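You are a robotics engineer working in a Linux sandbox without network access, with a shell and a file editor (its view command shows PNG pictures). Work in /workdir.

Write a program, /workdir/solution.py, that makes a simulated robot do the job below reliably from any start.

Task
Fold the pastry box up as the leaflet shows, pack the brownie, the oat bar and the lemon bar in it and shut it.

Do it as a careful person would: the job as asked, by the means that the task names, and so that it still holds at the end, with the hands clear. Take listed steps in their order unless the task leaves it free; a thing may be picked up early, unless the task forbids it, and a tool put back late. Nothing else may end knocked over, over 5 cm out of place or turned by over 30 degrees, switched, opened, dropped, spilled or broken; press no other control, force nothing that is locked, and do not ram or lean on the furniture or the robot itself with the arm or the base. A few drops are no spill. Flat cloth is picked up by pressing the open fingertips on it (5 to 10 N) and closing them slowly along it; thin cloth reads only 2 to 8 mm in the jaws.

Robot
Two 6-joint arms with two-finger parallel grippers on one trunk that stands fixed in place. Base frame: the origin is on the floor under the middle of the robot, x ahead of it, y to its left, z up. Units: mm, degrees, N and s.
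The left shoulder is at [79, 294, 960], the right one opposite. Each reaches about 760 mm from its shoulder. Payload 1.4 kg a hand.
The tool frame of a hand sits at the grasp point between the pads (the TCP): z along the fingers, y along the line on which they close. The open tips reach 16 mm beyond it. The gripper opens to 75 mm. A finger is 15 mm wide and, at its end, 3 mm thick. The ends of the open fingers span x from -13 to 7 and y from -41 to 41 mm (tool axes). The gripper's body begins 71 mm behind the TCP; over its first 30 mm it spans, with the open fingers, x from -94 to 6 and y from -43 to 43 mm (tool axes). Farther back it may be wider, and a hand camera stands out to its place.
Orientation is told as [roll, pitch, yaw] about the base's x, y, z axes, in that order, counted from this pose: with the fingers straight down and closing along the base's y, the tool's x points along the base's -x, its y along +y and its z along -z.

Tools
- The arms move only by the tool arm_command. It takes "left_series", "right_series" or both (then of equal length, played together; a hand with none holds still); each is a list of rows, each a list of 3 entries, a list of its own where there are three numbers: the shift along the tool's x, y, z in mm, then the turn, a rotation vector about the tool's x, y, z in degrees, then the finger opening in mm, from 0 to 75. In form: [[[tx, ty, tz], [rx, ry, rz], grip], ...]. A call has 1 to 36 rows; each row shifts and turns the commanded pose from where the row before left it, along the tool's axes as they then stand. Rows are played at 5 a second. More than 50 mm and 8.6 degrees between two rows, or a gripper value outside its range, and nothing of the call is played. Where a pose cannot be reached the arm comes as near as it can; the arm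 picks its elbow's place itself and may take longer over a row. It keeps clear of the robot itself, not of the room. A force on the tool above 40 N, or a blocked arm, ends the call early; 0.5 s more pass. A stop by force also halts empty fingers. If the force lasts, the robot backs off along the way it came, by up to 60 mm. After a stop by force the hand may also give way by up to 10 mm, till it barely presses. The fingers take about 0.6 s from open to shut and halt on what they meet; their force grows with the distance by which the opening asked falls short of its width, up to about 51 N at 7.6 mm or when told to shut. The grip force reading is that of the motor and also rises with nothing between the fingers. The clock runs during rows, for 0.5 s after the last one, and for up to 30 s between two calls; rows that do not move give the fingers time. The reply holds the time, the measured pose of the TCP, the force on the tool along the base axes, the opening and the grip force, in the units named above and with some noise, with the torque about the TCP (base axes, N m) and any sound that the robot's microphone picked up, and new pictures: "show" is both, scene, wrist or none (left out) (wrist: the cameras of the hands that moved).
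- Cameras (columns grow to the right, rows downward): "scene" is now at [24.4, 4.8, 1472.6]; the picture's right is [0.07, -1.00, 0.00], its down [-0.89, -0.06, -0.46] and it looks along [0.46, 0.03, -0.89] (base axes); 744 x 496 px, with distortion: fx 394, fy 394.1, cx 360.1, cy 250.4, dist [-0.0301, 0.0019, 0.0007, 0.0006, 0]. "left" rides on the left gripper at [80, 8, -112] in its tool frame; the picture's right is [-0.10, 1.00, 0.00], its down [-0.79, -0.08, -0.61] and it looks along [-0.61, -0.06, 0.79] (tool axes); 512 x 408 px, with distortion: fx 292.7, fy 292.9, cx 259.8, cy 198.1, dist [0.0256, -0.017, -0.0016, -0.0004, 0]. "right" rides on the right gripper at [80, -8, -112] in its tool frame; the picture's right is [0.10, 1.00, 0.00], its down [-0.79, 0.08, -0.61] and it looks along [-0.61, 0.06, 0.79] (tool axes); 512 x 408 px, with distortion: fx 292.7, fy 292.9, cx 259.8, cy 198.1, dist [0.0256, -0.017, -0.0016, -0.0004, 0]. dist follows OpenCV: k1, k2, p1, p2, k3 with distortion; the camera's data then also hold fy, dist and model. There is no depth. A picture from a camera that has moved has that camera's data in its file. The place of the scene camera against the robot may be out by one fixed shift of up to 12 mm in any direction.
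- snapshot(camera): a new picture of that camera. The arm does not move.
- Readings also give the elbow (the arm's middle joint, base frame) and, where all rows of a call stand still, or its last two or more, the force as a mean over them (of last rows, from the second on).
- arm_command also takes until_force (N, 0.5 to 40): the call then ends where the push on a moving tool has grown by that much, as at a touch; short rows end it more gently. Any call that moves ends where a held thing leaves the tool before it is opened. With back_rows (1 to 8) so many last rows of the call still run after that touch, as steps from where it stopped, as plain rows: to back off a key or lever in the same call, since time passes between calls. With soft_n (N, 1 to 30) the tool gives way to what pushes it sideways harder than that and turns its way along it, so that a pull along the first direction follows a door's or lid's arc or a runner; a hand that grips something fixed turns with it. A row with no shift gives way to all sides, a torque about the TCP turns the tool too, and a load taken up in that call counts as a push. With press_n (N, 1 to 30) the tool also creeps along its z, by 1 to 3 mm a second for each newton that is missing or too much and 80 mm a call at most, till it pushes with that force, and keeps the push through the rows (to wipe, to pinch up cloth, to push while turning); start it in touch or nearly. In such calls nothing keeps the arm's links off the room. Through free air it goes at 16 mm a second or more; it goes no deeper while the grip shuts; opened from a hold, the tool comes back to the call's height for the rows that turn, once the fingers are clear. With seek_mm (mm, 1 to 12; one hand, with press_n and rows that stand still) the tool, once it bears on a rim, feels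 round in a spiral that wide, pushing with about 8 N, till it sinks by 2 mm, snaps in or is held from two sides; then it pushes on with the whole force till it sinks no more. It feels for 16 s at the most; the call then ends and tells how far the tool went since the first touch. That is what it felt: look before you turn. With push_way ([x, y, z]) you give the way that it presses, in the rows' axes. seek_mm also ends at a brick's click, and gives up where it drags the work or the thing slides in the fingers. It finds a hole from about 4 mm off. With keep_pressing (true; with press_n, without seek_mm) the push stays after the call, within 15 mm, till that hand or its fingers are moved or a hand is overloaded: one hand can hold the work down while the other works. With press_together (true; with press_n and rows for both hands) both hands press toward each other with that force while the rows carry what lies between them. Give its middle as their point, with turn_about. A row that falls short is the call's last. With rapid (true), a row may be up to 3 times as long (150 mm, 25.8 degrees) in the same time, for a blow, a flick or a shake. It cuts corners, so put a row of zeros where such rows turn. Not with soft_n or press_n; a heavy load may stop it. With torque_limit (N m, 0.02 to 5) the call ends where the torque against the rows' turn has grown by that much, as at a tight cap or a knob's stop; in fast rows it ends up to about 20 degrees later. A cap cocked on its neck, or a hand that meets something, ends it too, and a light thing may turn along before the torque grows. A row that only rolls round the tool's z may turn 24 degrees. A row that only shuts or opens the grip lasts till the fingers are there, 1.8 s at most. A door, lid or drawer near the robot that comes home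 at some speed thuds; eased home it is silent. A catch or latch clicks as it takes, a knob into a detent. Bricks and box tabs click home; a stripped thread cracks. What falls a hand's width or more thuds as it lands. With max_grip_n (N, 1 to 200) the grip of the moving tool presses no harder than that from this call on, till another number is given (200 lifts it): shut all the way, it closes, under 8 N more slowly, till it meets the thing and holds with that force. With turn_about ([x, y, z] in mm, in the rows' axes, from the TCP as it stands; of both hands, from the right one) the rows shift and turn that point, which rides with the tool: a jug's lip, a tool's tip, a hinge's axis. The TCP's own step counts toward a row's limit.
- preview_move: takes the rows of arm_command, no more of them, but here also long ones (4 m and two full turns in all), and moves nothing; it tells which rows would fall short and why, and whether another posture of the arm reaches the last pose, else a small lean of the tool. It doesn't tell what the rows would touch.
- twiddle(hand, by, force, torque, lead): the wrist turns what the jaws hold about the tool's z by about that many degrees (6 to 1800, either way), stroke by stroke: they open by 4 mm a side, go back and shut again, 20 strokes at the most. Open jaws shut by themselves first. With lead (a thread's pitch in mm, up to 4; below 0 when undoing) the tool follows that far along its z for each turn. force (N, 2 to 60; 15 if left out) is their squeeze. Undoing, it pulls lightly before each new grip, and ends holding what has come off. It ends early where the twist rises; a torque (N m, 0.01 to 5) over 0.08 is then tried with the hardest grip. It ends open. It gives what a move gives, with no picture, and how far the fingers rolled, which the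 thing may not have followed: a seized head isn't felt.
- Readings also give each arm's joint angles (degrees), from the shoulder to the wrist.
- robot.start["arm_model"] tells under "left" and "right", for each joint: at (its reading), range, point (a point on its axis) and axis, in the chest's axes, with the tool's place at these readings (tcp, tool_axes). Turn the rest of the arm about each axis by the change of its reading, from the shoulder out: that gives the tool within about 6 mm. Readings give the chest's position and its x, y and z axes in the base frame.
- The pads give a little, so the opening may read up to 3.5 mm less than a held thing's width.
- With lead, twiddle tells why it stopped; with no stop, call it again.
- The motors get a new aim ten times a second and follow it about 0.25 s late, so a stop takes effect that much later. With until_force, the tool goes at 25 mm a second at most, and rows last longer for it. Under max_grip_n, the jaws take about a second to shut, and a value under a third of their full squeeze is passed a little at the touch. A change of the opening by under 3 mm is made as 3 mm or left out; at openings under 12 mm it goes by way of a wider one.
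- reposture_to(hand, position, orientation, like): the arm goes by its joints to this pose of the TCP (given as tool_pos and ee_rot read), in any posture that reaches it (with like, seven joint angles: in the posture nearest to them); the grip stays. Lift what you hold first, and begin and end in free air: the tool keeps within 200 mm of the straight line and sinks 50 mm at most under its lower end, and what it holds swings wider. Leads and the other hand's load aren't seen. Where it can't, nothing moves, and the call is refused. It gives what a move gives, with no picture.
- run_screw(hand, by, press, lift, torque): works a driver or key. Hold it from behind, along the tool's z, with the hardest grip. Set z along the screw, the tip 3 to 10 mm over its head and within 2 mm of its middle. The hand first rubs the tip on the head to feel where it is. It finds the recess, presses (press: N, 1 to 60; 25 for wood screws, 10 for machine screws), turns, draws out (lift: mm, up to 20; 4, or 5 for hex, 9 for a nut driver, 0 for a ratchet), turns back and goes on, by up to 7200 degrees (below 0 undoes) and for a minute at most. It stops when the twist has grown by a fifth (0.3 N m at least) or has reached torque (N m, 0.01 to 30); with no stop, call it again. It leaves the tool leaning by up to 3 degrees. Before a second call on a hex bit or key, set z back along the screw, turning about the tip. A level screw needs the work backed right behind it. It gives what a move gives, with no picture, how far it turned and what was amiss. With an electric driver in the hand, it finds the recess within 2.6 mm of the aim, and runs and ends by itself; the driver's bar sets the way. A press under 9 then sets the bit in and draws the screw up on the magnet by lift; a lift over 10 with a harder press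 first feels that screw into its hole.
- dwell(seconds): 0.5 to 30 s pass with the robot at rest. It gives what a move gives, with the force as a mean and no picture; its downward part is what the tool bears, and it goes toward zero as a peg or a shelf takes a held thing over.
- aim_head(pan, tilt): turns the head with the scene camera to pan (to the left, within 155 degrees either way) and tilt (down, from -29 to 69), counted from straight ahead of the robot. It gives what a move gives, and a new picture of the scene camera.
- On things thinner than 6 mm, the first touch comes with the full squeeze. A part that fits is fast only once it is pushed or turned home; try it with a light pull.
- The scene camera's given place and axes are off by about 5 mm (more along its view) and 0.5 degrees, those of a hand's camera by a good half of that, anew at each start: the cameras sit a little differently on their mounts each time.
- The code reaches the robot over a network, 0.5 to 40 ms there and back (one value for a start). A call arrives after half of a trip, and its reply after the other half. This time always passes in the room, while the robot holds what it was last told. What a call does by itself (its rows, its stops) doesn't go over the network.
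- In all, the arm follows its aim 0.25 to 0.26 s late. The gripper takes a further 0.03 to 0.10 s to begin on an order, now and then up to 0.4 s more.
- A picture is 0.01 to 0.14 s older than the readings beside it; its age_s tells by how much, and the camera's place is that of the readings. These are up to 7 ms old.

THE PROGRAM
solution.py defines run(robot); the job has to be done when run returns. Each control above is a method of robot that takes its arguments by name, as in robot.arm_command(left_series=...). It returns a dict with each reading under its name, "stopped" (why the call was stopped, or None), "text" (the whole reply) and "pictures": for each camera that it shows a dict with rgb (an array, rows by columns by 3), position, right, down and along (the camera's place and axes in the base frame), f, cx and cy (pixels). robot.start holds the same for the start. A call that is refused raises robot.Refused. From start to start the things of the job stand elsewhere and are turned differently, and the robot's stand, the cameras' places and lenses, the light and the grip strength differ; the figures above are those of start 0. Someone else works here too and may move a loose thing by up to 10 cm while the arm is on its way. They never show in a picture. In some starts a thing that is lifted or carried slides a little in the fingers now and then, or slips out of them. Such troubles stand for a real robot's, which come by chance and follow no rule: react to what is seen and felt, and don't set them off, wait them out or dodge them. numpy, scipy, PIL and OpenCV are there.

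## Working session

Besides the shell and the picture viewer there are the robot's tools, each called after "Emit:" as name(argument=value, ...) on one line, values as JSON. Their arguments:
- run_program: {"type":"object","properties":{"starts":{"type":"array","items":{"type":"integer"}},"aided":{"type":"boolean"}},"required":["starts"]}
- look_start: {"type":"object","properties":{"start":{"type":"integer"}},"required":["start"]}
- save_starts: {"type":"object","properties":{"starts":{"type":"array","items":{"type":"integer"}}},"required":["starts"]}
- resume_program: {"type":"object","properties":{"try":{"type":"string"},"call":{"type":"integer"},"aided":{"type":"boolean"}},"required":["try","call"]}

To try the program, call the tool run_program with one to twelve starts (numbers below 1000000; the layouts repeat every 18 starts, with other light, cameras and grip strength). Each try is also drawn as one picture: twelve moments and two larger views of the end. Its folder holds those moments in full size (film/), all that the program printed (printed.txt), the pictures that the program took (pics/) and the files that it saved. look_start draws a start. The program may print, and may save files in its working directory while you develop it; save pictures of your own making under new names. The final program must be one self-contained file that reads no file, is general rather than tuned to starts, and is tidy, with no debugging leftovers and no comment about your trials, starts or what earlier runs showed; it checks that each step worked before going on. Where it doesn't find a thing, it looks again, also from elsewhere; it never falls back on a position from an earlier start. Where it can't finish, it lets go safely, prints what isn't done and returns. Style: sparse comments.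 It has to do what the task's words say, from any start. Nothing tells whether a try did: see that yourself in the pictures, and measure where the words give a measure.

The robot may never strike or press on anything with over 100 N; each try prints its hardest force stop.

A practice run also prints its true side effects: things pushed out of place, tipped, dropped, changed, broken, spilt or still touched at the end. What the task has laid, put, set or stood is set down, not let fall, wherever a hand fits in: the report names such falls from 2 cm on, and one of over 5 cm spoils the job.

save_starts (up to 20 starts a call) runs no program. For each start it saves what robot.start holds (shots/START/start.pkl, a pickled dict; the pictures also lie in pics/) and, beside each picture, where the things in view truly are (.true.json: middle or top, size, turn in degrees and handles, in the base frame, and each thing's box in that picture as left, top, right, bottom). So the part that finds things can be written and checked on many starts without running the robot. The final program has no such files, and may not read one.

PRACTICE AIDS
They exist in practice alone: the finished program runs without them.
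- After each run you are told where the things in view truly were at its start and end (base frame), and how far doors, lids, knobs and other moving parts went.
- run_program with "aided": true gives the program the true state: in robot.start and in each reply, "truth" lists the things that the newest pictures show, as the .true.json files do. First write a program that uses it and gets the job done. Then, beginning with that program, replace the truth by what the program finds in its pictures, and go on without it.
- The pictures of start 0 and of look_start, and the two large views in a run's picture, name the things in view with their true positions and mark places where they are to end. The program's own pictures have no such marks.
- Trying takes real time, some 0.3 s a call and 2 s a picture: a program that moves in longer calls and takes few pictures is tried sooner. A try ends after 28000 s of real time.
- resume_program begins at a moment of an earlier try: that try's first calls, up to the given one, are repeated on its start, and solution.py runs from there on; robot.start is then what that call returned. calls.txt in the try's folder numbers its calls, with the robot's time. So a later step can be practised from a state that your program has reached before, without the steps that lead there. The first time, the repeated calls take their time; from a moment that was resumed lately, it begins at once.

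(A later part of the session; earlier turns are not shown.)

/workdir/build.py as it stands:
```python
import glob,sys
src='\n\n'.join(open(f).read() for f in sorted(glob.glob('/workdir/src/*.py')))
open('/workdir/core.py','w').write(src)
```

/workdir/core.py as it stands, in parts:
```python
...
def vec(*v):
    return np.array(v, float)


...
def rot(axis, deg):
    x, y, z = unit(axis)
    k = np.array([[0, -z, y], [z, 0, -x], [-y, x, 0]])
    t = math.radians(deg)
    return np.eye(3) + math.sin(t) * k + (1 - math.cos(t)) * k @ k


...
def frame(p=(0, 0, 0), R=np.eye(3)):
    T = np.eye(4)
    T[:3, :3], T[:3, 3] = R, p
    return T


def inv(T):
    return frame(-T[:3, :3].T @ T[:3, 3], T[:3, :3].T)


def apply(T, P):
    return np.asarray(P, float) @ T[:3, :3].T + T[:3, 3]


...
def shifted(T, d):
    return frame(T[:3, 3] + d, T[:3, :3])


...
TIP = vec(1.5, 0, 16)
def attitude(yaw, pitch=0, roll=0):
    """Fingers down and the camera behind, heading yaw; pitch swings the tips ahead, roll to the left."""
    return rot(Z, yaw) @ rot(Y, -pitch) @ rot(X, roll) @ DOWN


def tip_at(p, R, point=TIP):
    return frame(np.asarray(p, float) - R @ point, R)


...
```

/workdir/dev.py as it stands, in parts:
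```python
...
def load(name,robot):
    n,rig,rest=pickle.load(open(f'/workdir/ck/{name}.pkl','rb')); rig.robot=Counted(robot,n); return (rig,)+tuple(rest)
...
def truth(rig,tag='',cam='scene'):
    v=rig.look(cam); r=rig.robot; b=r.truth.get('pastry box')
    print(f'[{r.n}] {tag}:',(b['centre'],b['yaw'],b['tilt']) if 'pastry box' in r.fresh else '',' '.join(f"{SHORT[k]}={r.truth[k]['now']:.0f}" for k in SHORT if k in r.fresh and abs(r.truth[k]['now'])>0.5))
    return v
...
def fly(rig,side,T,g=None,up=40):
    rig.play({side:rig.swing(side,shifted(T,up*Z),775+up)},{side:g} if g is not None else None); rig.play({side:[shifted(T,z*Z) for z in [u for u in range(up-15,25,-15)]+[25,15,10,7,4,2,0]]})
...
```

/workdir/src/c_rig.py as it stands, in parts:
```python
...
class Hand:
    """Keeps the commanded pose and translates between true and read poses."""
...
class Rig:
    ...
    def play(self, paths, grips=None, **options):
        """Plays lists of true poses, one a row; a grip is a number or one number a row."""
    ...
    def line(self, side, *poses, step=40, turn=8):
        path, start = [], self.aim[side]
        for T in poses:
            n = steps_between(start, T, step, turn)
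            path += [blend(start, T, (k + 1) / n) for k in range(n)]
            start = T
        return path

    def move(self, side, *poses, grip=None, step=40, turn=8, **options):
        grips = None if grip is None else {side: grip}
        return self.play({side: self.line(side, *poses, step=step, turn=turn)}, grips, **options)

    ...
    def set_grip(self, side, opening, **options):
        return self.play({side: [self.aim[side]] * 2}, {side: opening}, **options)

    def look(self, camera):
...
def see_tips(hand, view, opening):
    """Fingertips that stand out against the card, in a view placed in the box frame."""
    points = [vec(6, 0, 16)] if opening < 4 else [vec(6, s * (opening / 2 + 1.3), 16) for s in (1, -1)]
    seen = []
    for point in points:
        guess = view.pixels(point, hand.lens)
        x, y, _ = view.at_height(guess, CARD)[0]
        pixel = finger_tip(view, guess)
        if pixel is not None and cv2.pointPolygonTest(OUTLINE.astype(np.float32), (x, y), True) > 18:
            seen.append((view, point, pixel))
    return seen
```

```bash
cd /workdir && sed -i 's/opening \/ 2 + 1.3/opening \/ 2 + 0.9/' src/c_rig.py && python3 build.py
cat >> dev.py <<'EOF'
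def about(p,axis,deg): return frame(p)@frame(R=rot(axis,deg))@frame(-np.asarray(p,float))
def both(rig,tag,side,box):
    T=inv(box)@rig.pose(side); o=rig.reading[side+'_opening']
    print('   ',tag,'tips',apply(T,(1.5,o/2,16)),apply(T,(1.5,-o/2,16)),'aimz',round(apply(inv(box)@rig.aim[side],TIP)[2]-apply(T,TIP)[2],1),'F',box[:3,:3].T@rig.reading[side+'_ft_force'],'open',o,'gf',rig.reading[side+'_gripper_force'])
EOF
cat > solution.py <<'EOF'
import sys; sys.path.insert(0,'/workdir')
from dev import *
def run(robot):
    rig,box=load('cal_340_110',robot)
    side='left'; u=X; h=vec(91.3,0,1.5); a=np.cross(u,Z)
    R=rot(a,-2.2)@attitude(-90)
    def pose(o,th=0,press=3):   # inner tip stays at the hinge
        inner=h-u*3+Z*1.5
        T=tip_at(inner+R@vec(0,1,0)*o/2*np.sign((R@Y)@u),R)
        return box@shifted(about(inner,a,th)@T,-press*Z)
    fly(rig,side,pose(70,0,-2),70)
    rig.play({side:[pose(70,0,p) for p in (0,1.5,3,3,3)]}); both(rig,'down',side,box)
    rig.play({side:[pose(o) for o in (68,66,64,62,60,58,58,58)]},{side:[67,64,61,58,55,52,52,52]},max_grip_n=6); both(rig,'shut',side,box)
    truth(rig,'shut',side)
    for th in (10,20,35,50):
        rig.play({side:rig.line(side,pose(58,th),turn=2.5)}); both(rig,th,side,box); truth(rig,th,side)
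    rig.look('scene')
    rig.set_grip(side,75); rig.move(side,shifted(rig.aim[side],80*Z),step=10)
    truth(rig,'end')
EOF
```

```text
(no output)
```

Emit:
resume_program(try="014_start17", call=40, aided=true)

```text
start 17: the program ran to its end; ended at 78 s after 17 calls; force stops 0; side effects: none; picture: runs/015_start17/film.png
truly, at the start (base frame, mm): pastry box middle [335.0, 117.0, 741.0], turned 45.0 degrees; brownie middle [464.0, -205.0, 752.0], turned 97.0 degrees; pastry box inside top [334.0, 118.0, 743.0], turned 45.0 degrees; oat bar middle [552.0, -158.0, 751.0], turned 122.0 degrees; lemon bar middle [673.0, -78.0, 750.0], turned -169.0 degrees; pastry box left side middle [250.0, 33.0, 741.0], turned to 0.0 degrees (shut 90.0, open 0.0); pastry box front wall middle [422.0, 28.0, 741.0], turned to -0.0 degrees (shut 90.0, open 0.0); pastry box left front ear middle [336.0, -54.0, 741.0], turned to -0.0 degrees (shut 90.0, open 0.0); pastry box wall top middle [444.0, 6.0, 741.0], turned to -0.0 degrees (shut 90.0, open 0.0); pastry box back wall middle [247.0, 205.0, 741.0], turned to -0.0 degrees (shut 90.0, open 0.0); pastry box right side middle [420.0, 200.0, 741.0], turned to 0.0 degrees (shut 90.0, open 0.0); pastry box left back ear middle [164.0, 120.0, 741.0], turned to 0.0 degrees (shut 90.0, open 0.0); pastry box inner wall middle [465.0, -15.0, 741.0], turned to -0.0 degrees (shut 90.0, open 0.0); pastry box right front ear middle [506.0, 113.0, 741.0], turned to -0.0 degrees (shut 90.0, open 0.0); pastry box right back ear middle [333.0, 287.0, 741.0], turned to 0.0 degrees (shut 90.0, open 0.0); pastry box lid middle [164.0, 290.0, 741.0], turned to 0.0 degrees (shut 90.0, open 0.0)
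truly, at the end (base frame, mm): pastry box middle [335.0, 117.0, 742.0], turned 45.0 degrees; brownie middle [464.0, -205.0, 752.0], turned 97.0 degrees; pastry box inside top [333.0, 118.0, 743.0], turned 45.0 degrees; oat bar middle [552.0, -158.0, 751.0], turned 122.0 degrees; lemon bar middle [673.0, -78.0, 750.0], turned -169.0 degrees; pastry box right side middle [419.0, 201.0, 742.0], turned to 0.2 degrees (shut 90.0, open 0.0); pastry box right back ear middle [333.0, 288.0, 742.0], turned to 0.0 degrees (shut 90.0, open 0.0); pastry box right front ear middle [505.0, 113.0, 742.0], turned to 0.0 degrees (shut 90.0, open 0.0); box leaflet middle [479.0, 364.0, 873.0], turned -48.0 degrees; pastry box back wall middle [247.0, 205.0, 742.0], turned to -0.0 degrees (shut 90.0, open 0.0); pastry box front wall middle [422.0, 28.0, 742.0], turned to 0.0 degrees (shut 90.0, open 0.0); pastry box wall top middle [444.0, 6.0, 742.0], turned to -0.0 degrees (shut 90.0, open 0.0); pastry box inner wall middle [465.0, -15.0, 742.0], turned to -0.0 degrees (shut 90.0, open 0.0); pastry box left side middle [250.0, 33.0, 741.0], turned to -0.0 degrees (shut 90.0, open 0.0); pastry box right lid wing middle [238.0, 369.0, 742.0], turned to 0.0 degrees (shut 90.0, open 0.0); pastry box left back ear middle [164.0, 120.0, 742.0], turned to 0.0 degrees (shut 90.0, open 0.0)
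truly, parts that move: pastry box left side turns from 90 (shut) to 0 (open) degrees: 0 at the start, 0 to 0 on the way, -0 at the end; pastry box front wall turns from 90 (shut) to 0 (open) degrees: -0 at the start, -0 to -0 on the way, 0 at the end; pastry box left front ear turns from 90 (shut) to 0 (open) degrees: -0 at the start, -0 to -0 on the way, 0 at the end; pastry box wall top turns from 90 (shut) to 0 (open) degrees: -0 at the start, -0 to -0 on the way, -0 at the end; pastry box back wall turns from 90 (shut) to 0 (open) degrees: -0 at the start, -0 to -0 on the way, -0 at the end; pastry box right side turns from 90 (shut) to 0 (open) degrees: 0 at the start, 0 to 0.6 on the way, 0.2 at the end; pastry box left back ear turns from 90 (shut) to 0 (open) degrees: 0 at the start, 0 to 0 on the way, 0 at the end; pastry box inner wall turns from 90 (shut) to 0 (open) degrees: -0 at the start, -0 to -0 on the way, -0 at the end
    down tips [158.3  -0.3   0.3] [88.5 -0.5  3. ] aimz -3.0 F [-0.9  0.4  5.8] open 69.8 gf 0.1
    shut tips [145.9  -0.9   1.1] [93.2 -1.   3. ] aimz -3.2 F [ 2.6 -1.   6.2] open 52.8 gf 4.1
[45] shut: ([335.0, 117.0, 741.0], 45.0, 0) Rs=1
    10 tips [145.2  -1.4  10.8] [94.  -1.2  3.4] aimz -3.2 F [ 1.8 -1.6  5.8] open 51.8 gf 0.1
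[47] 10: ([335.0, 117.0, 741.0], 45.0, 0) 
    20 tips [144.   -0.9  20.5] [94.8 -0.7  4. ] aimz -3.4 F [ 1.2 -3.2  5.1] open 51.8 gf 0.2
[49] 20: ([335.0, 117.0, 741.0], 45.0, 0) 
    35 tips [136.8  -0.9  33.6] [93.7 -0.7  4.8] aimz -3.5 F [-0.1  2.3  3.9] open 51.8 gf 0.1
[51] 35: ([335.0, 117.0, 741.0], 45.0, 0) 
    50 tips [127.3  -0.4  44.5] [92.9 -0.4  5.8] aimz -3.7 F [ 1.1 -0.7  2. ] open 51.8 gf 0.1
[53] 50: ([335.0, 117.0, 741.0], 45.0, 0) 
[57] end: ([335.0, 117.0, 742.0], 45.0, 0)
```

```bash
cd /workdir && ls runs/015_start17/pics runs/015_start17/film; cat mont.py; python3 mont.py v/a.png 3 1 $(ls runs/015_start17/pics/*left.png | head -5 | sed 's/^/r:/')
```

```text
runs/015_start17/film:
00_0s.png
01_7s.png
02_22s.png
03_29s.png
04_36s.png
05_42s.png
06_55s.png
07_62s.png
08_68s.png
09_74s.png
10_78s.png
11_78s.png

runs/015_start17/pics:
056_left.json
056_left.png
058_left.json
058_left.png
060_left.json
060_left.png
062_left.json
062_left.png
065_left.json
065_left.png
066_scene.json
066_scene.png
069_scene.json
069_scene.png
import sys,cv2,numpy as np
# usage: mont.py out cols scale files...   (hand pictures are turned upright with prefix r:)
out,cols,sc=sys.argv[1],int(sys.argv[2]),float(sys.argv[3]); ims=[]
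for f in sys.argv[4:]:
    r=f.startswith('r:'); f=f[2:] if r else f
    im=cv2.imread(f)
    if r: im=im[::-1,::-1].copy()
    im=cv2.resize(im,None,fx=sc,fy=sc,interpolation=cv2.INTER_CUBIC if sc>1 else cv2.INTER_AREA)
    cv2.putText(im,f.split('/')[-1][:-4],(4,14),0,0.45,(0,255,255),1); ims.append(im)
H=max(i.shape[0] for i in ims);W=max(i.shape[1] for i in ims);n=-(-len(ims)//cols)
M=np.zeros((H*n,W*cols,3),np.uint8)
for k,i in enumerate(ims): M[k//cols*H:k//cols*H+i.shape[0],k%cols*W:k%cols*W+i.shape[1]]=i
cv2.imwrite(out,M)
```

View /workdir/v/a.png

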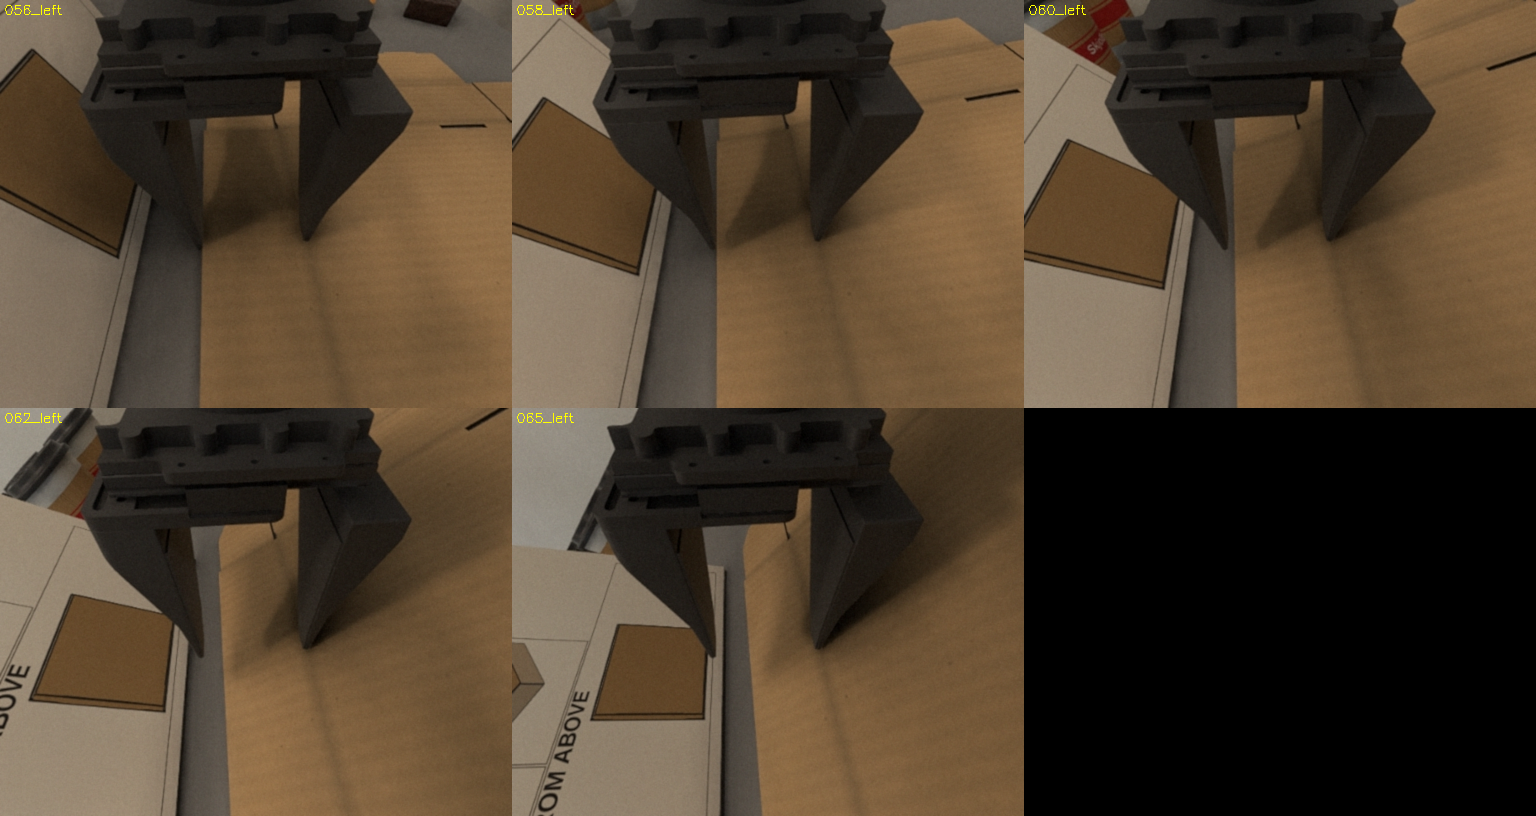

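```bash
cd /workdir && cat > solution.py <<'EOF'
import sys; sys.path.insert(0,'/workdir')
from dev import *
def run(robot):
    rig,box=load('cal_340_110',robot)
    side='left'; u=X; h=vec(91.3,0,1.5); a=np.cross(u,Z)
    def pose(inner,outer,press=0):
        d=outer-inner; R=rot(a,math.degrees(math.atan2(d[2],d@u)))@attitude(-90)
        return box@tip_at((inner+outer)/2-press*Z,R)
    def edge(th): return h+rot(a,th)@(u*55.3-Z*1.2)
    i0=h-u*17+Z*1.5; o0=edge(0)+u*3
    fly(rig,side,pose(i0,o0,-2),75)
    rig.play({side:[pose(i0,o0,p) for p in (0,1.5,3,4,5,5,5)]}); both(rig,'down',side,box)
    i1=i0+3*u
    rig.play({side:[pose(i1,edge(0),5)]*8},{side:50},max_grip_n=5); both(rig,'shut',side,box)
    truth(rig,'shut',side); last=0
    for th in (10,20,35,50,65):
        rig.play({side:[pose(i1,edge(t),5) for t in np.arange(last+2.5,th+.1,2.5)]}); both(rig,th,side,box); truth(rig,th,side); last=th
    rig.look('scene')
    rig.set_grip(side,75); rig.move(side,rig.aim[side]@frame((0,0,-40)),step=10);rig.move(side,shifted(rig.aim[side],60*Z),step=10)
    truth(rig,'end')
EOF
```

```text
(no output)
```

Emit:
resume_program(try="014_start17", call=40, aided=true)

```text
start 17: the program ran to its end; ended at 81 s after 20 calls; force stops 0; side effects: none; picture: runs/016_start17/film.png
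truly, at the start (base frame, mm): pastry box middle [335.0, 117.0, 741.0], turned 45.0 degrees; brownie middle [464.0, -205.0, 752.0], turned 97.0 degrees; pastry box inside top [334.0, 118.0, 743.0], turned 45.0 degrees; oat bar middle [552.0, -158.0, 751.0], turned 122.0 degrees; lemon bar middle [673.0, -78.0, 750.0], turned -169.0 degrees; pastry box left side middle [250.0, 33.0, 741.0], turned to 0.0 degrees (shut 90.0, open 0.0); pastry box front wall middle [422.0, 28.0, 741.0], turned to -0.0 degrees (shut 90.0, open 0.0); pastry box left front ear middle [336.0, -54.0, 741.0], turned to -0.0 degrees (shut 90.0, open 0.0); pastry box wall top middle [444.0, 6.0, 741.0], turned to -0.0 degrees (shut 90.0, open 0.0); pastry box back wall middle [247.0, 205.0, 741.0], turned to -0.0 degrees (shut 90.0, open 0.0); pastry box right side middle [420.0, 200.0, 741.0], turned to 0.0 degrees (shut 90.0, open 0.0); pastry box left back ear middle [164.0, 120.0, 741.0], turned to 0.0 degrees (shut 90.0, open 0.0); pastry box inner wall middle [465.0, -15.0, 741.0], turned to -0.0 degrees (shut 90.0, open 0.0); pastry box right front ear middle [506.0, 113.0, 741.0], turned to -0.0 degrees (shut 90.0, open 0.0); pastry box right back ear middle [333.0, 287.0, 741.0], turned to 0.0 degrees (shut 90.0, open 0.0); pastry box lid middle [164.0, 290.0, 741.0], turned to 0.0 degrees (shut 90.0, open 0.0)
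truly, at the end (base frame, mm): pastry box middle [334.0, 118.0, 742.0], turned 45.0 degrees; brownie middle [464.0, -205.0, 752.0], turned 97.0 degrees; pastry box inside top [333.0, 120.0, 743.0], turned 45.0 degrees; oat bar middle [552.0, -158.0, 751.0], turned 122.0 degrees; lemon bar middle [673.0, -78.0, 750.0], turned -169.0 degrees; pastry box right side middle [419.0, 202.0, 742.0], turned to 0.3 degrees (shut 90.0, open 0.0); pastry box front wall middle [422.0, 30.0, 742.0], turned to 0.0 degrees (shut 90.0, open 0.0); pastry box right front ear middle [505.0, 115.0, 742.0], turned to 0.0 degrees (shut 90.0, open 0.0); pastry box back wall middle [247.0, 207.0, 741.0], turned to -0.0 degrees (shut 90.0, open 0.0); pastry box right back ear middle [332.0, 289.0, 742.0], turned to 0.0 degrees (shut 90.0, open 0.0); pastry box wall top middle [444.0, 8.0, 742.0], turned to 0.0 degrees (shut 90.0, open 0.0); pastry box left side middle [250.0, 35.0, 742.0], turned to 0.0 degrees (shut 90.0, open 0.0); pastry box inner wall middle [465.0, -13.0, 742.0], turned to 0.0 degrees (shut 90.0, open 0.0); box leaflet middle [479.0, 364.0, 873.0], turned -48.0 degrees; pastry box left front ear middle [336.0, -52.0, 742.0], turned to 0.0 degrees (shut 90.0, open 0.0); pastry box left back ear middle [163.0, 122.0, 742.0], turned to 0.0 degrees (shut 90.0, open 0.0)
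truly, parts that move: pastry box left side turns from 90 (shut) to 0 (open) degrees: 0 at the start, 0 to 0 on the way, 0 at the end; pastry box front wall turns from 90 (shut) to 0 (open) degrees: -0 at the start, -0 to -0 on the way, 0 at the end; pastry box left front ear turns from 90 (shut) to 0 (open) degrees: -0 at the start, -0 to -0 on the way, 0 at the end; pastry box wall top turns from 90 (shut) to 0 (open) degrees: -0 at the start, -0 to -0 on the way, 0 at the end; pastry box back wall turns from 90 (shut) to 0 (open) degrees: -0 at the start, -0 to -0 on the way, -0 at the end; pastry box right side turns from 90 (shut) to 0 (open) degrees: 0 at the start, 0 to 0.3 on the way, 0.3 at the end; pastry box left back ear turns from 90 (shut) to 0 (open) degrees: 0 at the start, 0 to 0 on the way, 0 at the end; pastry box inner wall turns from 90 (shut) to 0 (open) degrees: -0 at the start, -0 to -0 on the way, 0 at the end
    down tips [148.4  -0.2  -0.1] [73.5 -0.4  2.6] aimz -4.6 F [ 0.5 -1.1 10.4] open 74.9 gf 0.1
    shut tips [147.1  -0.2  -0.1] [74.5 -0.4  2.6] aimz -4.6 F [-0.   1.1 10.3] open 72.6 gf 4.0
[45] shut: ([335.0, 117.0, 741.0], 45.0, 0) 
    10 tips [136.7  -0.1   7.6] [77.4 -0.2  2.8] aimz -3.7 F [-0.6  1.3 11.3] open 59.5 gf 0.0
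[47] 10: ([336.0, 118.0, 741.0], 45.0, 0) 
    20 tips [129.6   0.1  14.3] [80.2 -0.   3.5] aimz -2.7 F [-2.1  0.3  5.7] open 50.6 gf 0.0
[49] 20: ([337.0, 118.0, 741.0], 45.0, 0) 
    35 tips [126.   -0.   25.2] [80.2  0.2  3.8] aimz -1.9 F [-3.4  1.5  7.7] open 50.6 gf 0.1
[51] 35: ([337.0, 119.0, 741.0], 45.0, 0) 
    50 tips [122.3  -0.4  36.5] [82.9  0.   4.8] aimz -2.6 F [-0.7 -0.4  4.7] open 50.6 gf 0.0
[53] 50: ([339.0, 121.0, 741.0], 45.0, 0) 
    65 tips [113.5  -0.5  45.6] [82.4 -0.1  5.7] aimz -3.6 F [-0.3  1.3  3.5] open 50.6 gf 0.1
[55] 65: ([339.0, 121.0, 741.0], 45.0, 0) 
[60] end: ([334.0, 118.0, 742.0], 45.0, 0)
```

```bash
cd /workdir && cat > solution.py <<'EOF'
import sys; sys.path.insert(0,'/workdir')
from dev import *
def run(robot):
    rig,box=load('cal_340_110',robot)
    side='left'; u=X; h=vec(91.3,0,1.5); a=np.cross(u,Z)
    def pose(inner,outer,press=0):
        d=outer-inner; R=rot(a,math.degrees(math.atan2(d[2],d@u)))@attitude(-90)
        return box@tip_at((inner+outer)/2-press*Z,R)
    def edge(th): return h+rot(a,th)@(u*55.3-Z*1.2)
    i0=h-u*17+Z*1.5; o0=edge(0)+u*3
    fly(rig,side,pose(i0,o0,-2),75)
    P=9
    rig.play({side:[pose(i0,o0,p) for p in (0,2,4,6,8,P,P,P)]}); both(rig,'down',side,box)
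    i1=i0+3*u
    rig.play({side:[pose(i1,edge(0),P)]*8},{side:50},max_grip_n=13); both(rig,'shut',side,box)
    truth(rig,'shut',side); last=0
    for th in (2,4,7,10,20,35,50,65):
        rig.play({side:[pose(i1,edge(t),P) for t in np.linspace(last,th,6)[1:]]}); both(rig,th,side,box); truth(rig,th,side); last=th
        if rig.reading[side+'_gripper_force']<1: break
    rig.look('scene')
    rig.set_grip(side,75); rig.move(side,rig.aim[side]@frame((0,0,-40)),step=10);rig.move(side,shifted(rig.aim[side],60*Z),step=10)
    truth(rig,'end')
EOF
```

```text
(no output)
```

Emit:
resume_program(try="014_start17", call=40, aided=true)

```text
start 17: the program ran to its end; ended at 82 s after 20 calls; force stops 0; side effects: none; picture: runs/017_start17/film.png
truly, at the start (base frame, mm): pastry box middle [335.0, 117.0, 741.0], turned 45.0 degrees; brownie middle [464.0, -205.0, 752.0], turned 97.0 degrees; pastry box inside top [334.0, 118.0, 743.0], turned 45.0 degrees; oat bar middle [552.0, -158.0, 751.0], turned 122.0 degrees; lemon bar middle [673.0, -78.0, 750.0], turned -169.0 degrees; pastry box left side middle [250.0, 33.0, 741.0], turned to 0.0 degrees (shut 90.0, open 0.0); pastry box front wall middle [422.0, 28.0, 741.0], turned to -0.0 degrees (shut 90.0, open 0.0); pastry box left front ear middle [336.0, -54.0, 741.0], turned to -0.0 degrees (shut 90.0, open 0.0); pastry box wall top middle [444.0, 6.0, 741.0], turned to -0.0 degrees (shut 90.0, open 0.0); pastry box back wall middle [247.0, 205.0, 741.0], turned to -0.0 degrees (shut 90.0, open 0.0); pastry box right side middle [420.0, 200.0, 741.0], turned to 0.0 degrees (shut 90.0, open 0.0); pastry box left back ear middle [164.0, 120.0, 741.0], turned to 0.0 degrees (shut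 90.0, open 0.0); pastry box inner wall middle [465.0, -15.0, 741.0], turned to -0.0 degrees (shut 90.0, open 0.0); pastry box right front ear middle [506.0, 113.0, 741.0], turned to -0.0 degrees (shut 90.0, open 0.0); pastry box right back ear middle [333.0, 287.0, 741.0], turned to 0.0 degrees (shut 90.0, open 0.0); pastry box lid middle [164.0, 290.0, 741.0], turned to 0.0 degrees (shut 90.0, open 0.0)
truly, at the end (base frame, mm): pastry box middle [336.0, 118.0, 742.0], turned 45.0 degrees; brownie middle [464.0, -205.0, 752.0], turned 97.0 degrees; pastry box inside top [335.0, 119.0, 743.0], turned 45.0 degrees; oat bar middle [552.0, -158.0, 751.0], turned 122.0 degrees; lemon bar middle [673.0, -78.0, 750.0], turned -169.0 degrees; pastry box right side middle [421.0, 202.0, 743.0], turned to 2.1 degrees (shut 90.0, open 0.0); pastry box right front ear middle [507.0, 115.0, 743.0], turned to 0.0 degrees (shut 90.0, open 0.0); pastry box right back ear middle [334.0, 289.0, 743.0], turned to 0.0 degrees (shut 90.0, open 0.0); box leaflet middle [479.0, 364.0, 873.0], turned -48.0 degrees; pastry box front wall middle [424.0, 30.0, 742.0], turned to 0.0 degrees (shut 90.0, open 0.0); pastry box back wall middle [249.0, 206.0, 742.0], turned to 0.0 degrees (shut 90.0, open 0.0); pastry box wall top middle [446.0, 8.0, 742.0], turned to -0.0 degrees (shut 90.0, open 0.0); pastry box inner wall middle [467.0, -14.0, 742.0], turned to -0.0 degrees (shut 90.0, open 0.0); pastry box left side middle [252.0, 34.0, 742.0], turned to 0.0 degrees (shut 90.0, open 0.0); pastry box left front ear middle [338.0, -53.0, 742.0], turned to 0.0 degrees (shut 90.0, open 0.0); pastry box left back ear middle [165.0, 121.0, 742.0], turned to 0.0 degrees (shut 90.0, open 0.0)
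truly, parts that move: pastry box left side turns from 90 (shut) to 0 (open) degrees: 0 at the start, 0 to 0 on the way, 0 at the end; pastry box front wall turns from 90 (shut) to 0 (open) degrees: -0 at the start, -0 to -0 on the way, 0 at the end; pastry box left front ear turns from 90 (shut) to 0 (open) degrees: -0 at the start, -0 to -0 on the way, 0 at the end; pastry box wall top turns from 90 (shut) to 0 (open) degrees: -0 at the start, -0 to -0 on the way, -0 at the end; pastry box back wall turns from 90 (shut) to 0 (open) degrees: -0 at the start, -0 to -0 on the way, 0 at the end; pastry box right side turns from 90 (shut) to 0 (open) degrees: 0 at the start, 0 to 9.8 on the way, 2.1 at the end; pastry box left back ear turns from 90 (shut) to 0 (open) degrees: 0 at the start, 0 to 0 on the way, 0 at the end; pastry box inner wall turns from 90 (shut) to 0 (open) degrees: -0 at the start, -0 to -0 on the way, -0 at the end
    down tips [148.3   0.3  -1. ] [73.7  0.1  1.8] aimz -7.8 F [-0.3 -0.3 16.9] open 74.6 gf 0.1
    shut tips [146.7   0.3  -0.9] [75.4  0.1  1.9] aimz -7.9 F [ 1.6 -0.6 16.8] open 71.4 gf 8.3
[45] shut: ([335.0, 117.0, 741.0], 45.0, 0) 
    2 tips [146.4   0.1   0. ] [75.   0.   1.9] aimz -7.4 F [ 3.9 -2.3 17.1] open 71.4 gf 8.1
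[47] 2: ([335.0, 117.0, 741.0], 45.0, 0) Rs=1
    4 tips [146.1  -0.3   2.3] [75.1 -0.4  2.1] aimz -7.7 F [ 3.2 -2.6 16.2] open 71.0 gf 8.3
[49] 4: ([335.0, 117.0, 741.0], 45.0, 0) Rs=3
    7 tips [146.1  -0.    5.4] [75.2 -0.1  2. ] aimz -7.7 F [ 2.1 -2.3 18.8] open 71.0 gf 14.1
[51] 7: ([335.0, 117.0, 741.0], 45.0, 0) Rs=6
    10 tips [145.6   0.1   8.6] [75.2  0.1  2. ] aimz -7.8 F [ 1.3 -0.6 18.6] open 70.7 gf 13.6
[53] 10: ([335.0, 117.0, 741.0], 45.0, 0) Rs=10
    20 tips [131.    0.4  14. ] [80.2  0.7  2.3] aimz -6.0 F [-3.5  0.4 17. ] open 52.2 gf 0.0
[55] 20: ([336.0, 118.0, 741.0], 45.0, 0) Rs=2
[60] end: ([336.0, 118.0, 742.0], 45.0, 0) Rs=2
```

```bash
cd /workdir && sed -i 's/for th in (2,4,7,10,20,35,50,65):/for th in (5,10,12,14,16,18,20,24,28,32,40,50,60):/' solution.py
```

```text
(no output)
```

Emit:
resume_program(try="014_start17", call=40, aided=true)

```text
start 17: the program ran to its end; ended at 81 s after 18 calls; force stops 0; side effects: none; picture: runs/018_start17/film.png
truly, at the start (base frame, mm): pastry box middle [335.0, 117.0, 741.0], turned 45.0 degrees; brownie middle [464.0, -205.0, 752.0], turned 97.0 degrees; pastry box inside top [334.0, 118.0, 743.0], turned 45.0 degrees; oat bar middle [552.0, -158.0, 751.0], turned 122.0 degrees; lemon bar middle [673.0, -78.0, 750.0], turned -169.0 degrees; pastry box left side middle [250.0, 33.0, 741.0], turned to 0.0 degrees (shut 90.0, open 0.0); pastry box front wall middle [422.0, 28.0, 741.0], turned to -0.0 degrees (shut 90.0, open 0.0); pastry box left front ear middle [336.0, -54.0, 741.0], turned to -0.0 degrees (shut 90.0, open 0.0); pastry box wall top middle [444.0, 6.0, 741.0], turned to -0.0 degrees (shut 90.0, open 0.0); pastry box back wall middle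 [247.0, 205.0, 741.0], turned to -0.0 degrees (shut 90.0, open 0.0); pastry box right side middle [420.0, 200.0, 741.0], turned to 0.0 degrees (shut 90.0, open 0.0); pastry box left back ear middle [164.0, 120.0, 741.0], turned to 0.0 degrees (shut 90.0, open 0.0); pastry box inner wall middle [465.0, -15.0, 741.0], turned to -0.0 degrees (shut 90.0, open 0.0); pastry box right front ear middle [506.0, 113.0, 741.0], turned to -0.0 degrees (shut 90.0, open 0.0); pastry box right back ear middle [333.0, 287.0, 741.0], turned to 0.0 degrees (shut 90.0, open 0.0); pastry box lid middle [164.0, 290.0, 741.0], turned to 0.0 degrees (shut 90.0, open 0.0)
truly, at the end (base frame, mm): pastry box middle [335.0, 117.0, 742.0], turned 45.0 degrees; brownie middle [464.0, -205.0, 752.0], turned 97.0 degrees; pastry box inside top [334.0, 118.0, 743.0], turned 45.0 degrees; oat bar middle [552.0, -158.0, 751.0], turned 122.0 degrees; lemon bar middle [673.0, -78.0, 750.0], turned -169.0 degrees; pastry box right side middle [420.0, 201.0, 742.0], turned to 0.0 degrees (shut 90.0, open 0.0); pastry box right front ear middle [506.0, 114.0, 742.0], turned to 0.0 degrees (shut 90.0, open 0.0); pastry box right back ear middle [333.0, 288.0, 742.0], turned to 0.0 degrees (shut 90.0, open 0.0); box leaflet middle [479.0, 364.0, 873.0], turned -48.0 degrees; pastry box front wall middle [422.0, 29.0, 742.0], turned to 0.0 degrees (shut 90.0, open 0.0); pastry box back wall middle [248.0, 205.0, 742.0], turned to 0.0 degrees (shut 90.0, open 0.0); pastry box wall top middle [444.0, 7.0, 742.0], turned to 0.0 degrees (shut 90.0, open 0.0); pastry box inner wall middle [466.0, -15.0, 742.0], turned to 0.0 degrees (shut 90.0, open 0.0); pastry box left side middle [250.0, 33.0, 742.0],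 turned to 0.0 degrees (shut 90.0, open 0.0); pastry box right lid wing middle [239.0, 369.0, 742.0], turned to 0.0 degrees (shut 90.0, open 0.0); pastry box left front ear middle [337.0, -54.0, 742.0], turned to 0.0 degrees (shut 90.0, open 0.0)
truly, parts that move: pastry box left side turns from 90 (shut) to 0 (open) degrees: 0 at the start, 0 to 0 on the way, 0 at the end; pastry box front wall turns from 90 (shut) to 0 (open) degrees: -0 at the start, -0 to -0 on the way, 0 at the end; pastry box left front ear turns from 90 (shut) to 0 (open) degrees: -0 at the start, -0 to -0 on the way, 0 at the end; pastry box wall top turns from 90 (shut) to 0 (open) degrees: -0 at the start, -0 to -0 on the way, 0 at the end; pastry box back wall turns from 90 (shut) to 0 (open) degrees: -0 at the start, -0 to -0 on the way, 0 at the end; pastry box right side turns from 90 (shut) to 0 (open) degrees: 0 at the start, 0 to 11.4 on the way, 0 at the end; pastry box left back ear turns from 90 (shut) to 0 (open) degrees: 0 at the start, 0 to 0 on the way, 0 at the end; pastry box inner wall turns from 90 (shut) to 0 (open) degrees: -0 at the start, -0 to -0 on the way, 0 at the end
    down tips [148.6   0.4  -0.9] [73.8  0.3  1.8] aimz -7.8 F [-0.7 -0.1 16.7] open 74.9 gf 0.1
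    shut tips [146.1  -0.5  -0.5] [77.4 -0.1  2. ] aimz -8.1 F [ 3.2 -3.  17. ] open 68.8 gf 10.1
[45] shut: ([335.0, 117.0, 741.0], 45.0, 0) 
    5 tips [145.9  -0.6   3.9] [77.4 -0.4  2.2] aimz -8.0 F [ 3.8 -3.2 16.2] open 68.5 gf 9.2
[47] 5: ([335.0, 117.0, 741.0], 45.0, 0) Rs=5
    10 tips [145.7  -0.3   8.1] [77.4 -0.1  2.1] aimz -7.6 F [ 1.9 -1.8 17.6] open 68.5 gf 8.5
[49] 10: ([335.0, 117.0, 741.0], 45.0, 0) Rs=9
    12 tips [145.1  -0.2  10.1] [77.3  0.   1.9] aimz -7.6 F [ 3.1 -2.6 18.4] open 68.2 gf 14.5
[51] 12: ([335.0, 117.0, 741.0], 45.0, 0) Rs=11
    14 tips [132.5   0.5   9.6] [83.1  0.6  2.5] aimz -6.7 F [-2.3 -2.2 16. ] open 49.9 gf 0.1
[53] 14: ([335.0, 117.0, 741.0], 45.0, 0) 
[58] end: ([335.0, 117.0, 742.0], 45.0, 0)
```

```bash
cd /workdir && cat > solution.py <<'EOF'
import sys; sys.path.insert(0,'/workdir')
from dev import *
def run(robot):
    rig,box=load('cal_340_110',robot)
    side='left'; u=X; h=vec(91.3,0,1.5); a=np.cross(u,Z)
    def pose(inner,outer,press=0):
        d=outer-inner; R=rot(a,math.degrees(math.atan2(d[2],d@u)))@attitude(-90)
        return box@tip_at((inner+outer)/2-press*Z,R)
    def edge(th): return h+rot(a,th)@(u*55.3-Z*1.2)
    for G,P in ((7,9),(22,14)):
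        i0=h-u*17+Z*1.5; o0=edge(0)+u*3
        fly(rig,side,pose(i0,o0,-2),75)
        rig.play({side:[pose(i0,o0,p) for p in list(range(0,P,2))+[P,P,P]]}); both(rig,'down',side,box)
        i1=i0+3*u
        rig.play({side:[pose(i1,edge(0),P)]*8},{side:50},max_grip_n=G); both(rig,'shut',side,box)
        last=0
        for th in (4,7,10,12,14,17,20,24,28,32,40,50,60):
            rig.play({side:[pose(i1,edge(t),P) for t in np.linspace(last,th,4)[1:]]}); T=inv(box)@rig.pose(side)
            print(th,apply(T,(1.5,rig.reading[side+'_opening']/2,16)),'gf',rig.reading[side+'_gripper_force'],'tq',round(a@box[:3,:3].T@rig.reading[side+'_ft_torque'],2),end=' '); truth(rig,'',side); last=th
            if rig.reading[side+'_gripper_force']<1: break
        rig.set_grip(side,75); rig.move(side,shifted(rig.aim[side],60*Z),step=10)
        truth(rig,'end',side)
EOF
sed -i "s/print(f'\[{r.n}\] {tag}:',(b\['centre'\],b\['yaw'\],b\['tilt'\]) if/print(f'[{r.n}] {tag}:','(%d %d %d y%d t%d)'%(*b['centre'],b['yaw'],b['tilt']) if/" dev.py; grep -n "def truth" -A3 dev.py
```

```text
25:def truth(rig,tag='',cam='scene'):
26-    v=rig.look(cam); r=rig.robot; b=r.truth.get('pastry box')
27-    print(f'[{r.n}] {tag}:','(%d %d %d y%d t%d)'%(*b['centre'],b['yaw'],b['tilt']) if 'pastry box' in r.fresh else '',' '.join(f"{SHORT[k]}={r.truth[k]['now']:.0f}" for k in SHORT if k in r.fresh and abs(r.truth[k]['now'])>0.5))
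28-    return v
```

Emit:
resume_program(try="014_start17", call=40, aided=true)

```text
start 17: the program ran to its end; ended at 98 s after 38 calls; force stops 0; side effects: none; picture: runs/019_start17/film.png
truly, at the start (base frame, mm): pastry box middle [335.0, 117.0, 741.0], turned 45.0 degrees; brownie middle [464.0, -205.0, 752.0], turned 97.0 degrees; pastry box inside top [334.0, 118.0, 743.0], turned 45.0 degrees; oat bar middle [552.0, -158.0, 751.0], turned 122.0 degrees; lemon bar middle [673.0, -78.0, 750.0], turned -169.0 degrees; pastry box left side middle [250.0, 33.0, 741.0], turned to 0.0 degrees (shut 90.0, open 0.0); pastry box front wall middle [422.0, 28.0, 741.0], turned to -0.0 degrees (shut 90.0, open 0.0); pastry box left front ear middle [336.0, -54.0, 741.0], turned to -0.0 degrees (shut 90.0, open 0.0); pastry box wall top middle [444.0, 6.0, 741.0], turned to -0.0 degrees (shut 90.0, open 0.0); pastry box back wall middle [247.0, 205.0, 741.0], turned to -0.0 degrees (shut 90.0, open 0.0); pastry box right side middle [420.0, 200.0, 741.0], turned to 0.0 degrees (shut 90.0, open 0.0); pastry box left back ear middle [164.0, 120.0, 741.0], turned to 0.0 degrees (shut 90.0, open 0.0); pastry box inner wall middle [465.0, -15.0, 741.0], turned to -0.0 degrees (shut 90.0, open 0.0); pastry box right front ear middle [506.0, 113.0, 741.0], turned to -0.0 degrees (shut 90.0, open 0.0); pastry box right back ear middle [333.0, 287.0, 741.0], turned to 0.0 degrees (shut 90.0, open 0.0); pastry box lid middle [164.0, 290.0, 741.0], turned to 0.0 degrees (shut 90.0, open 0.0)
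truly, at the end (base frame, mm): pastry box middle [336.0, 118.0, 742.0], turned 45.0 degrees; brownie middle [464.0, -205.0, 752.0], turned 97.0 degrees; pastry box inside top [335.0, 119.0, 743.0], turned 45.0 degrees; oat bar middle [552.0, -158.0, 751.0], turned 122.0 degrees; lemon bar middle [673.0, -78.0, 750.0], turned -169.0 degrees; pastry box right side middle [421.0, 202.0, 743.0], turned to 2.1 degrees (shut 90.0, open 0.0); pastry box right front ear middle [507.0, 115.0, 743.0], turned to 0.0 degrees (shut 90.0, open 0.0); pastry box right back ear middle [334.0, 289.0, 743.0], turned to 0.0 degrees (shut 90.0, open 0.0); pastry box front wall middle [424.0, 30.0, 742.0], turned to 0.0 degrees (shut 90.0, open 0.0); pastry box back wall middle [248.0, 206.0, 742.0], turned to -0.0 degrees (shut 90.0, open 0.0); box leaflet middle [479.0, 364.0, 873.0], turned -48.0 degrees; pastry box wall top middle [445.0, 8.0, 742.0], turned to -0.0 degrees (shut 90.0, open 0.0); pastry box inner wall middle [467.0, -14.0, 742.0], turned to -0.0 degrees (shut 90.0, open 0.0); pastry box left side middle [251.0, 34.0, 742.0], turned to 0.0 degrees (shut 90.0, open 0.0); pastry box right lid wing middle [239.0, 370.0, 742.0], turned to 0.0 degrees (shut 90.0, open 0.0); pastry box left front ear middle [338.0, -53.0, 742.0], turned to 0.0 degrees (shut 90.0, open 0.0)
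truly, parts that move: pastry box left side turns from 90 (shut) to 0 (open) degrees: 0 at the start, 0 to 0 on the way, 0 at the end; pastry box front wall turns from 90 (shut) to 0 (open) degrees: -0 at the start, -0 to -0 on the way, 0 at the end; pastry box left front ear turns from 90 (shut) to 0 (open) degrees: -0 at the start, -0 to -0 on the way, 0 at the end; pastry box wall top turns from 90 (shut) to 0 (open) degrees: -0 at the start, -0 to -0 on the way, -0 at the end; pastry box back wall turns from 90 (shut) to 0 (open) degrees: -0 at the start, -0 to -0 on the way, -0 at the end; pastry box right side turns from 90 (shut) to 0 (open) degrees: 0 at the start, 0 to 17.2 on the way, 2.1 at the end; pastry box left back ear turns from 90 (shut) to 0 (open) degrees: 0 at the start, 0 to 0 on the way, 0 at the end; pastry box inner wall turns from 90 (shut) to 0 (open) degrees: -0 at the start, -0 to -0 on the way, -0 at the end
    down tips [148.6   0.4  -0.9] [73.8  0.3  1.8] aimz -7.8 F [-0.7 -0.1 16.7] open 74.9 gf 0.1
    shut tips [147.5   0.4  -0.9] [74.2  0.2  1.9] aimz -7.9 F [ 1.4 -1.8 16.6] open 73.3 gf 6.9
4 [146.3  -0.4   2.1] gf 6.5 tq -0.72 [46] : (335 117 741 y45 t0) Rs=3
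7 [146.   -0.6   5.5] gf 6.3 tq -0.8 [48] : (335 117 741 y45 t0) Rs=6
10 [146.   -0.2   8.2] gf 5.4 tq -0.83 [50] : (335 117 741 y45 t0) Rs=9
12 [145.8  -0.4  10. ] gf 5.5 tq -0.87 [52] : (335 117 741 y45 t0) Rs=10
14 [128.1   0.6   8.4] gf 0.3 tq -0.47 [54] : (336 118 741 y45 t0) 
[57] end: (336 118 742 y45 t0) 
    down tips [148.2  -0.3  -1.7] [73.3 -0.4  1.1] aimz -12.1 F [ 2.1 -1.1 23.8] open 74.9 gf 0.2
    shut tips [146.5   0.7  -2.5] [76.2  0.9  0.5] aimz -11.3 F [ 3.5 -1.7 23.3] open 70.4 gf 19.9
4 [146.1   1.5   1.1] gf 19.4 tq -0.88 [63] : (336 118 741 y45 t0) Rs=4
7 [145.9   1.8   4.5] gf 18.5 tq -0.9 [65] : (336 118 741 y45 t0) Rs=7
10 [145.7   1.8   7. ] gf 20.5 tq -1.02 [67] : (336 118 741 y45 t0) Rs=10
12 [145.5   1.9   9. ] gf 19.5 tq -0.99 [69] : (336 118 741 y45 t0) Rs=12
14 [144.6   1.5  11.3] gf 17.9 tq -1.07 [71] : (336 118 741 y45 t0) Rs=14
17 [144.4   1.9  13.6] gf 19.8 tq -1.05 [73] : (336 118 741 y45 t0) Rs=17
20 [133.6   0.2  14.2] gf 0.0 tq -0.65 [75] : (336 118 741 y45 t0) Rs=2
[78] end: (336 118 742 y45 t0) Rs=2
```

```bash
cd /workdir && python3 mont.py v/a.png 2 1 runs/014_start17/pics/*_scene.png runs/017_start17/pics/*scene.png | head; ls runs/014_start17/pics/*scene* runs/017_start17/pics/*scene*
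```

```text
runs/014_start17/pics/000_scene.json
runs/014_start17/pics/000_scene.png
runs/014_start17/pics/002_scene.json
runs/014_start17/pics/002_scene.png
runs/017_start17/pics/069_scene.json
runs/017_start17/pics/069_scene.png
runs/017_start17/pics/073_scene.json
runs/017_start17/pics/073_scene.png
```

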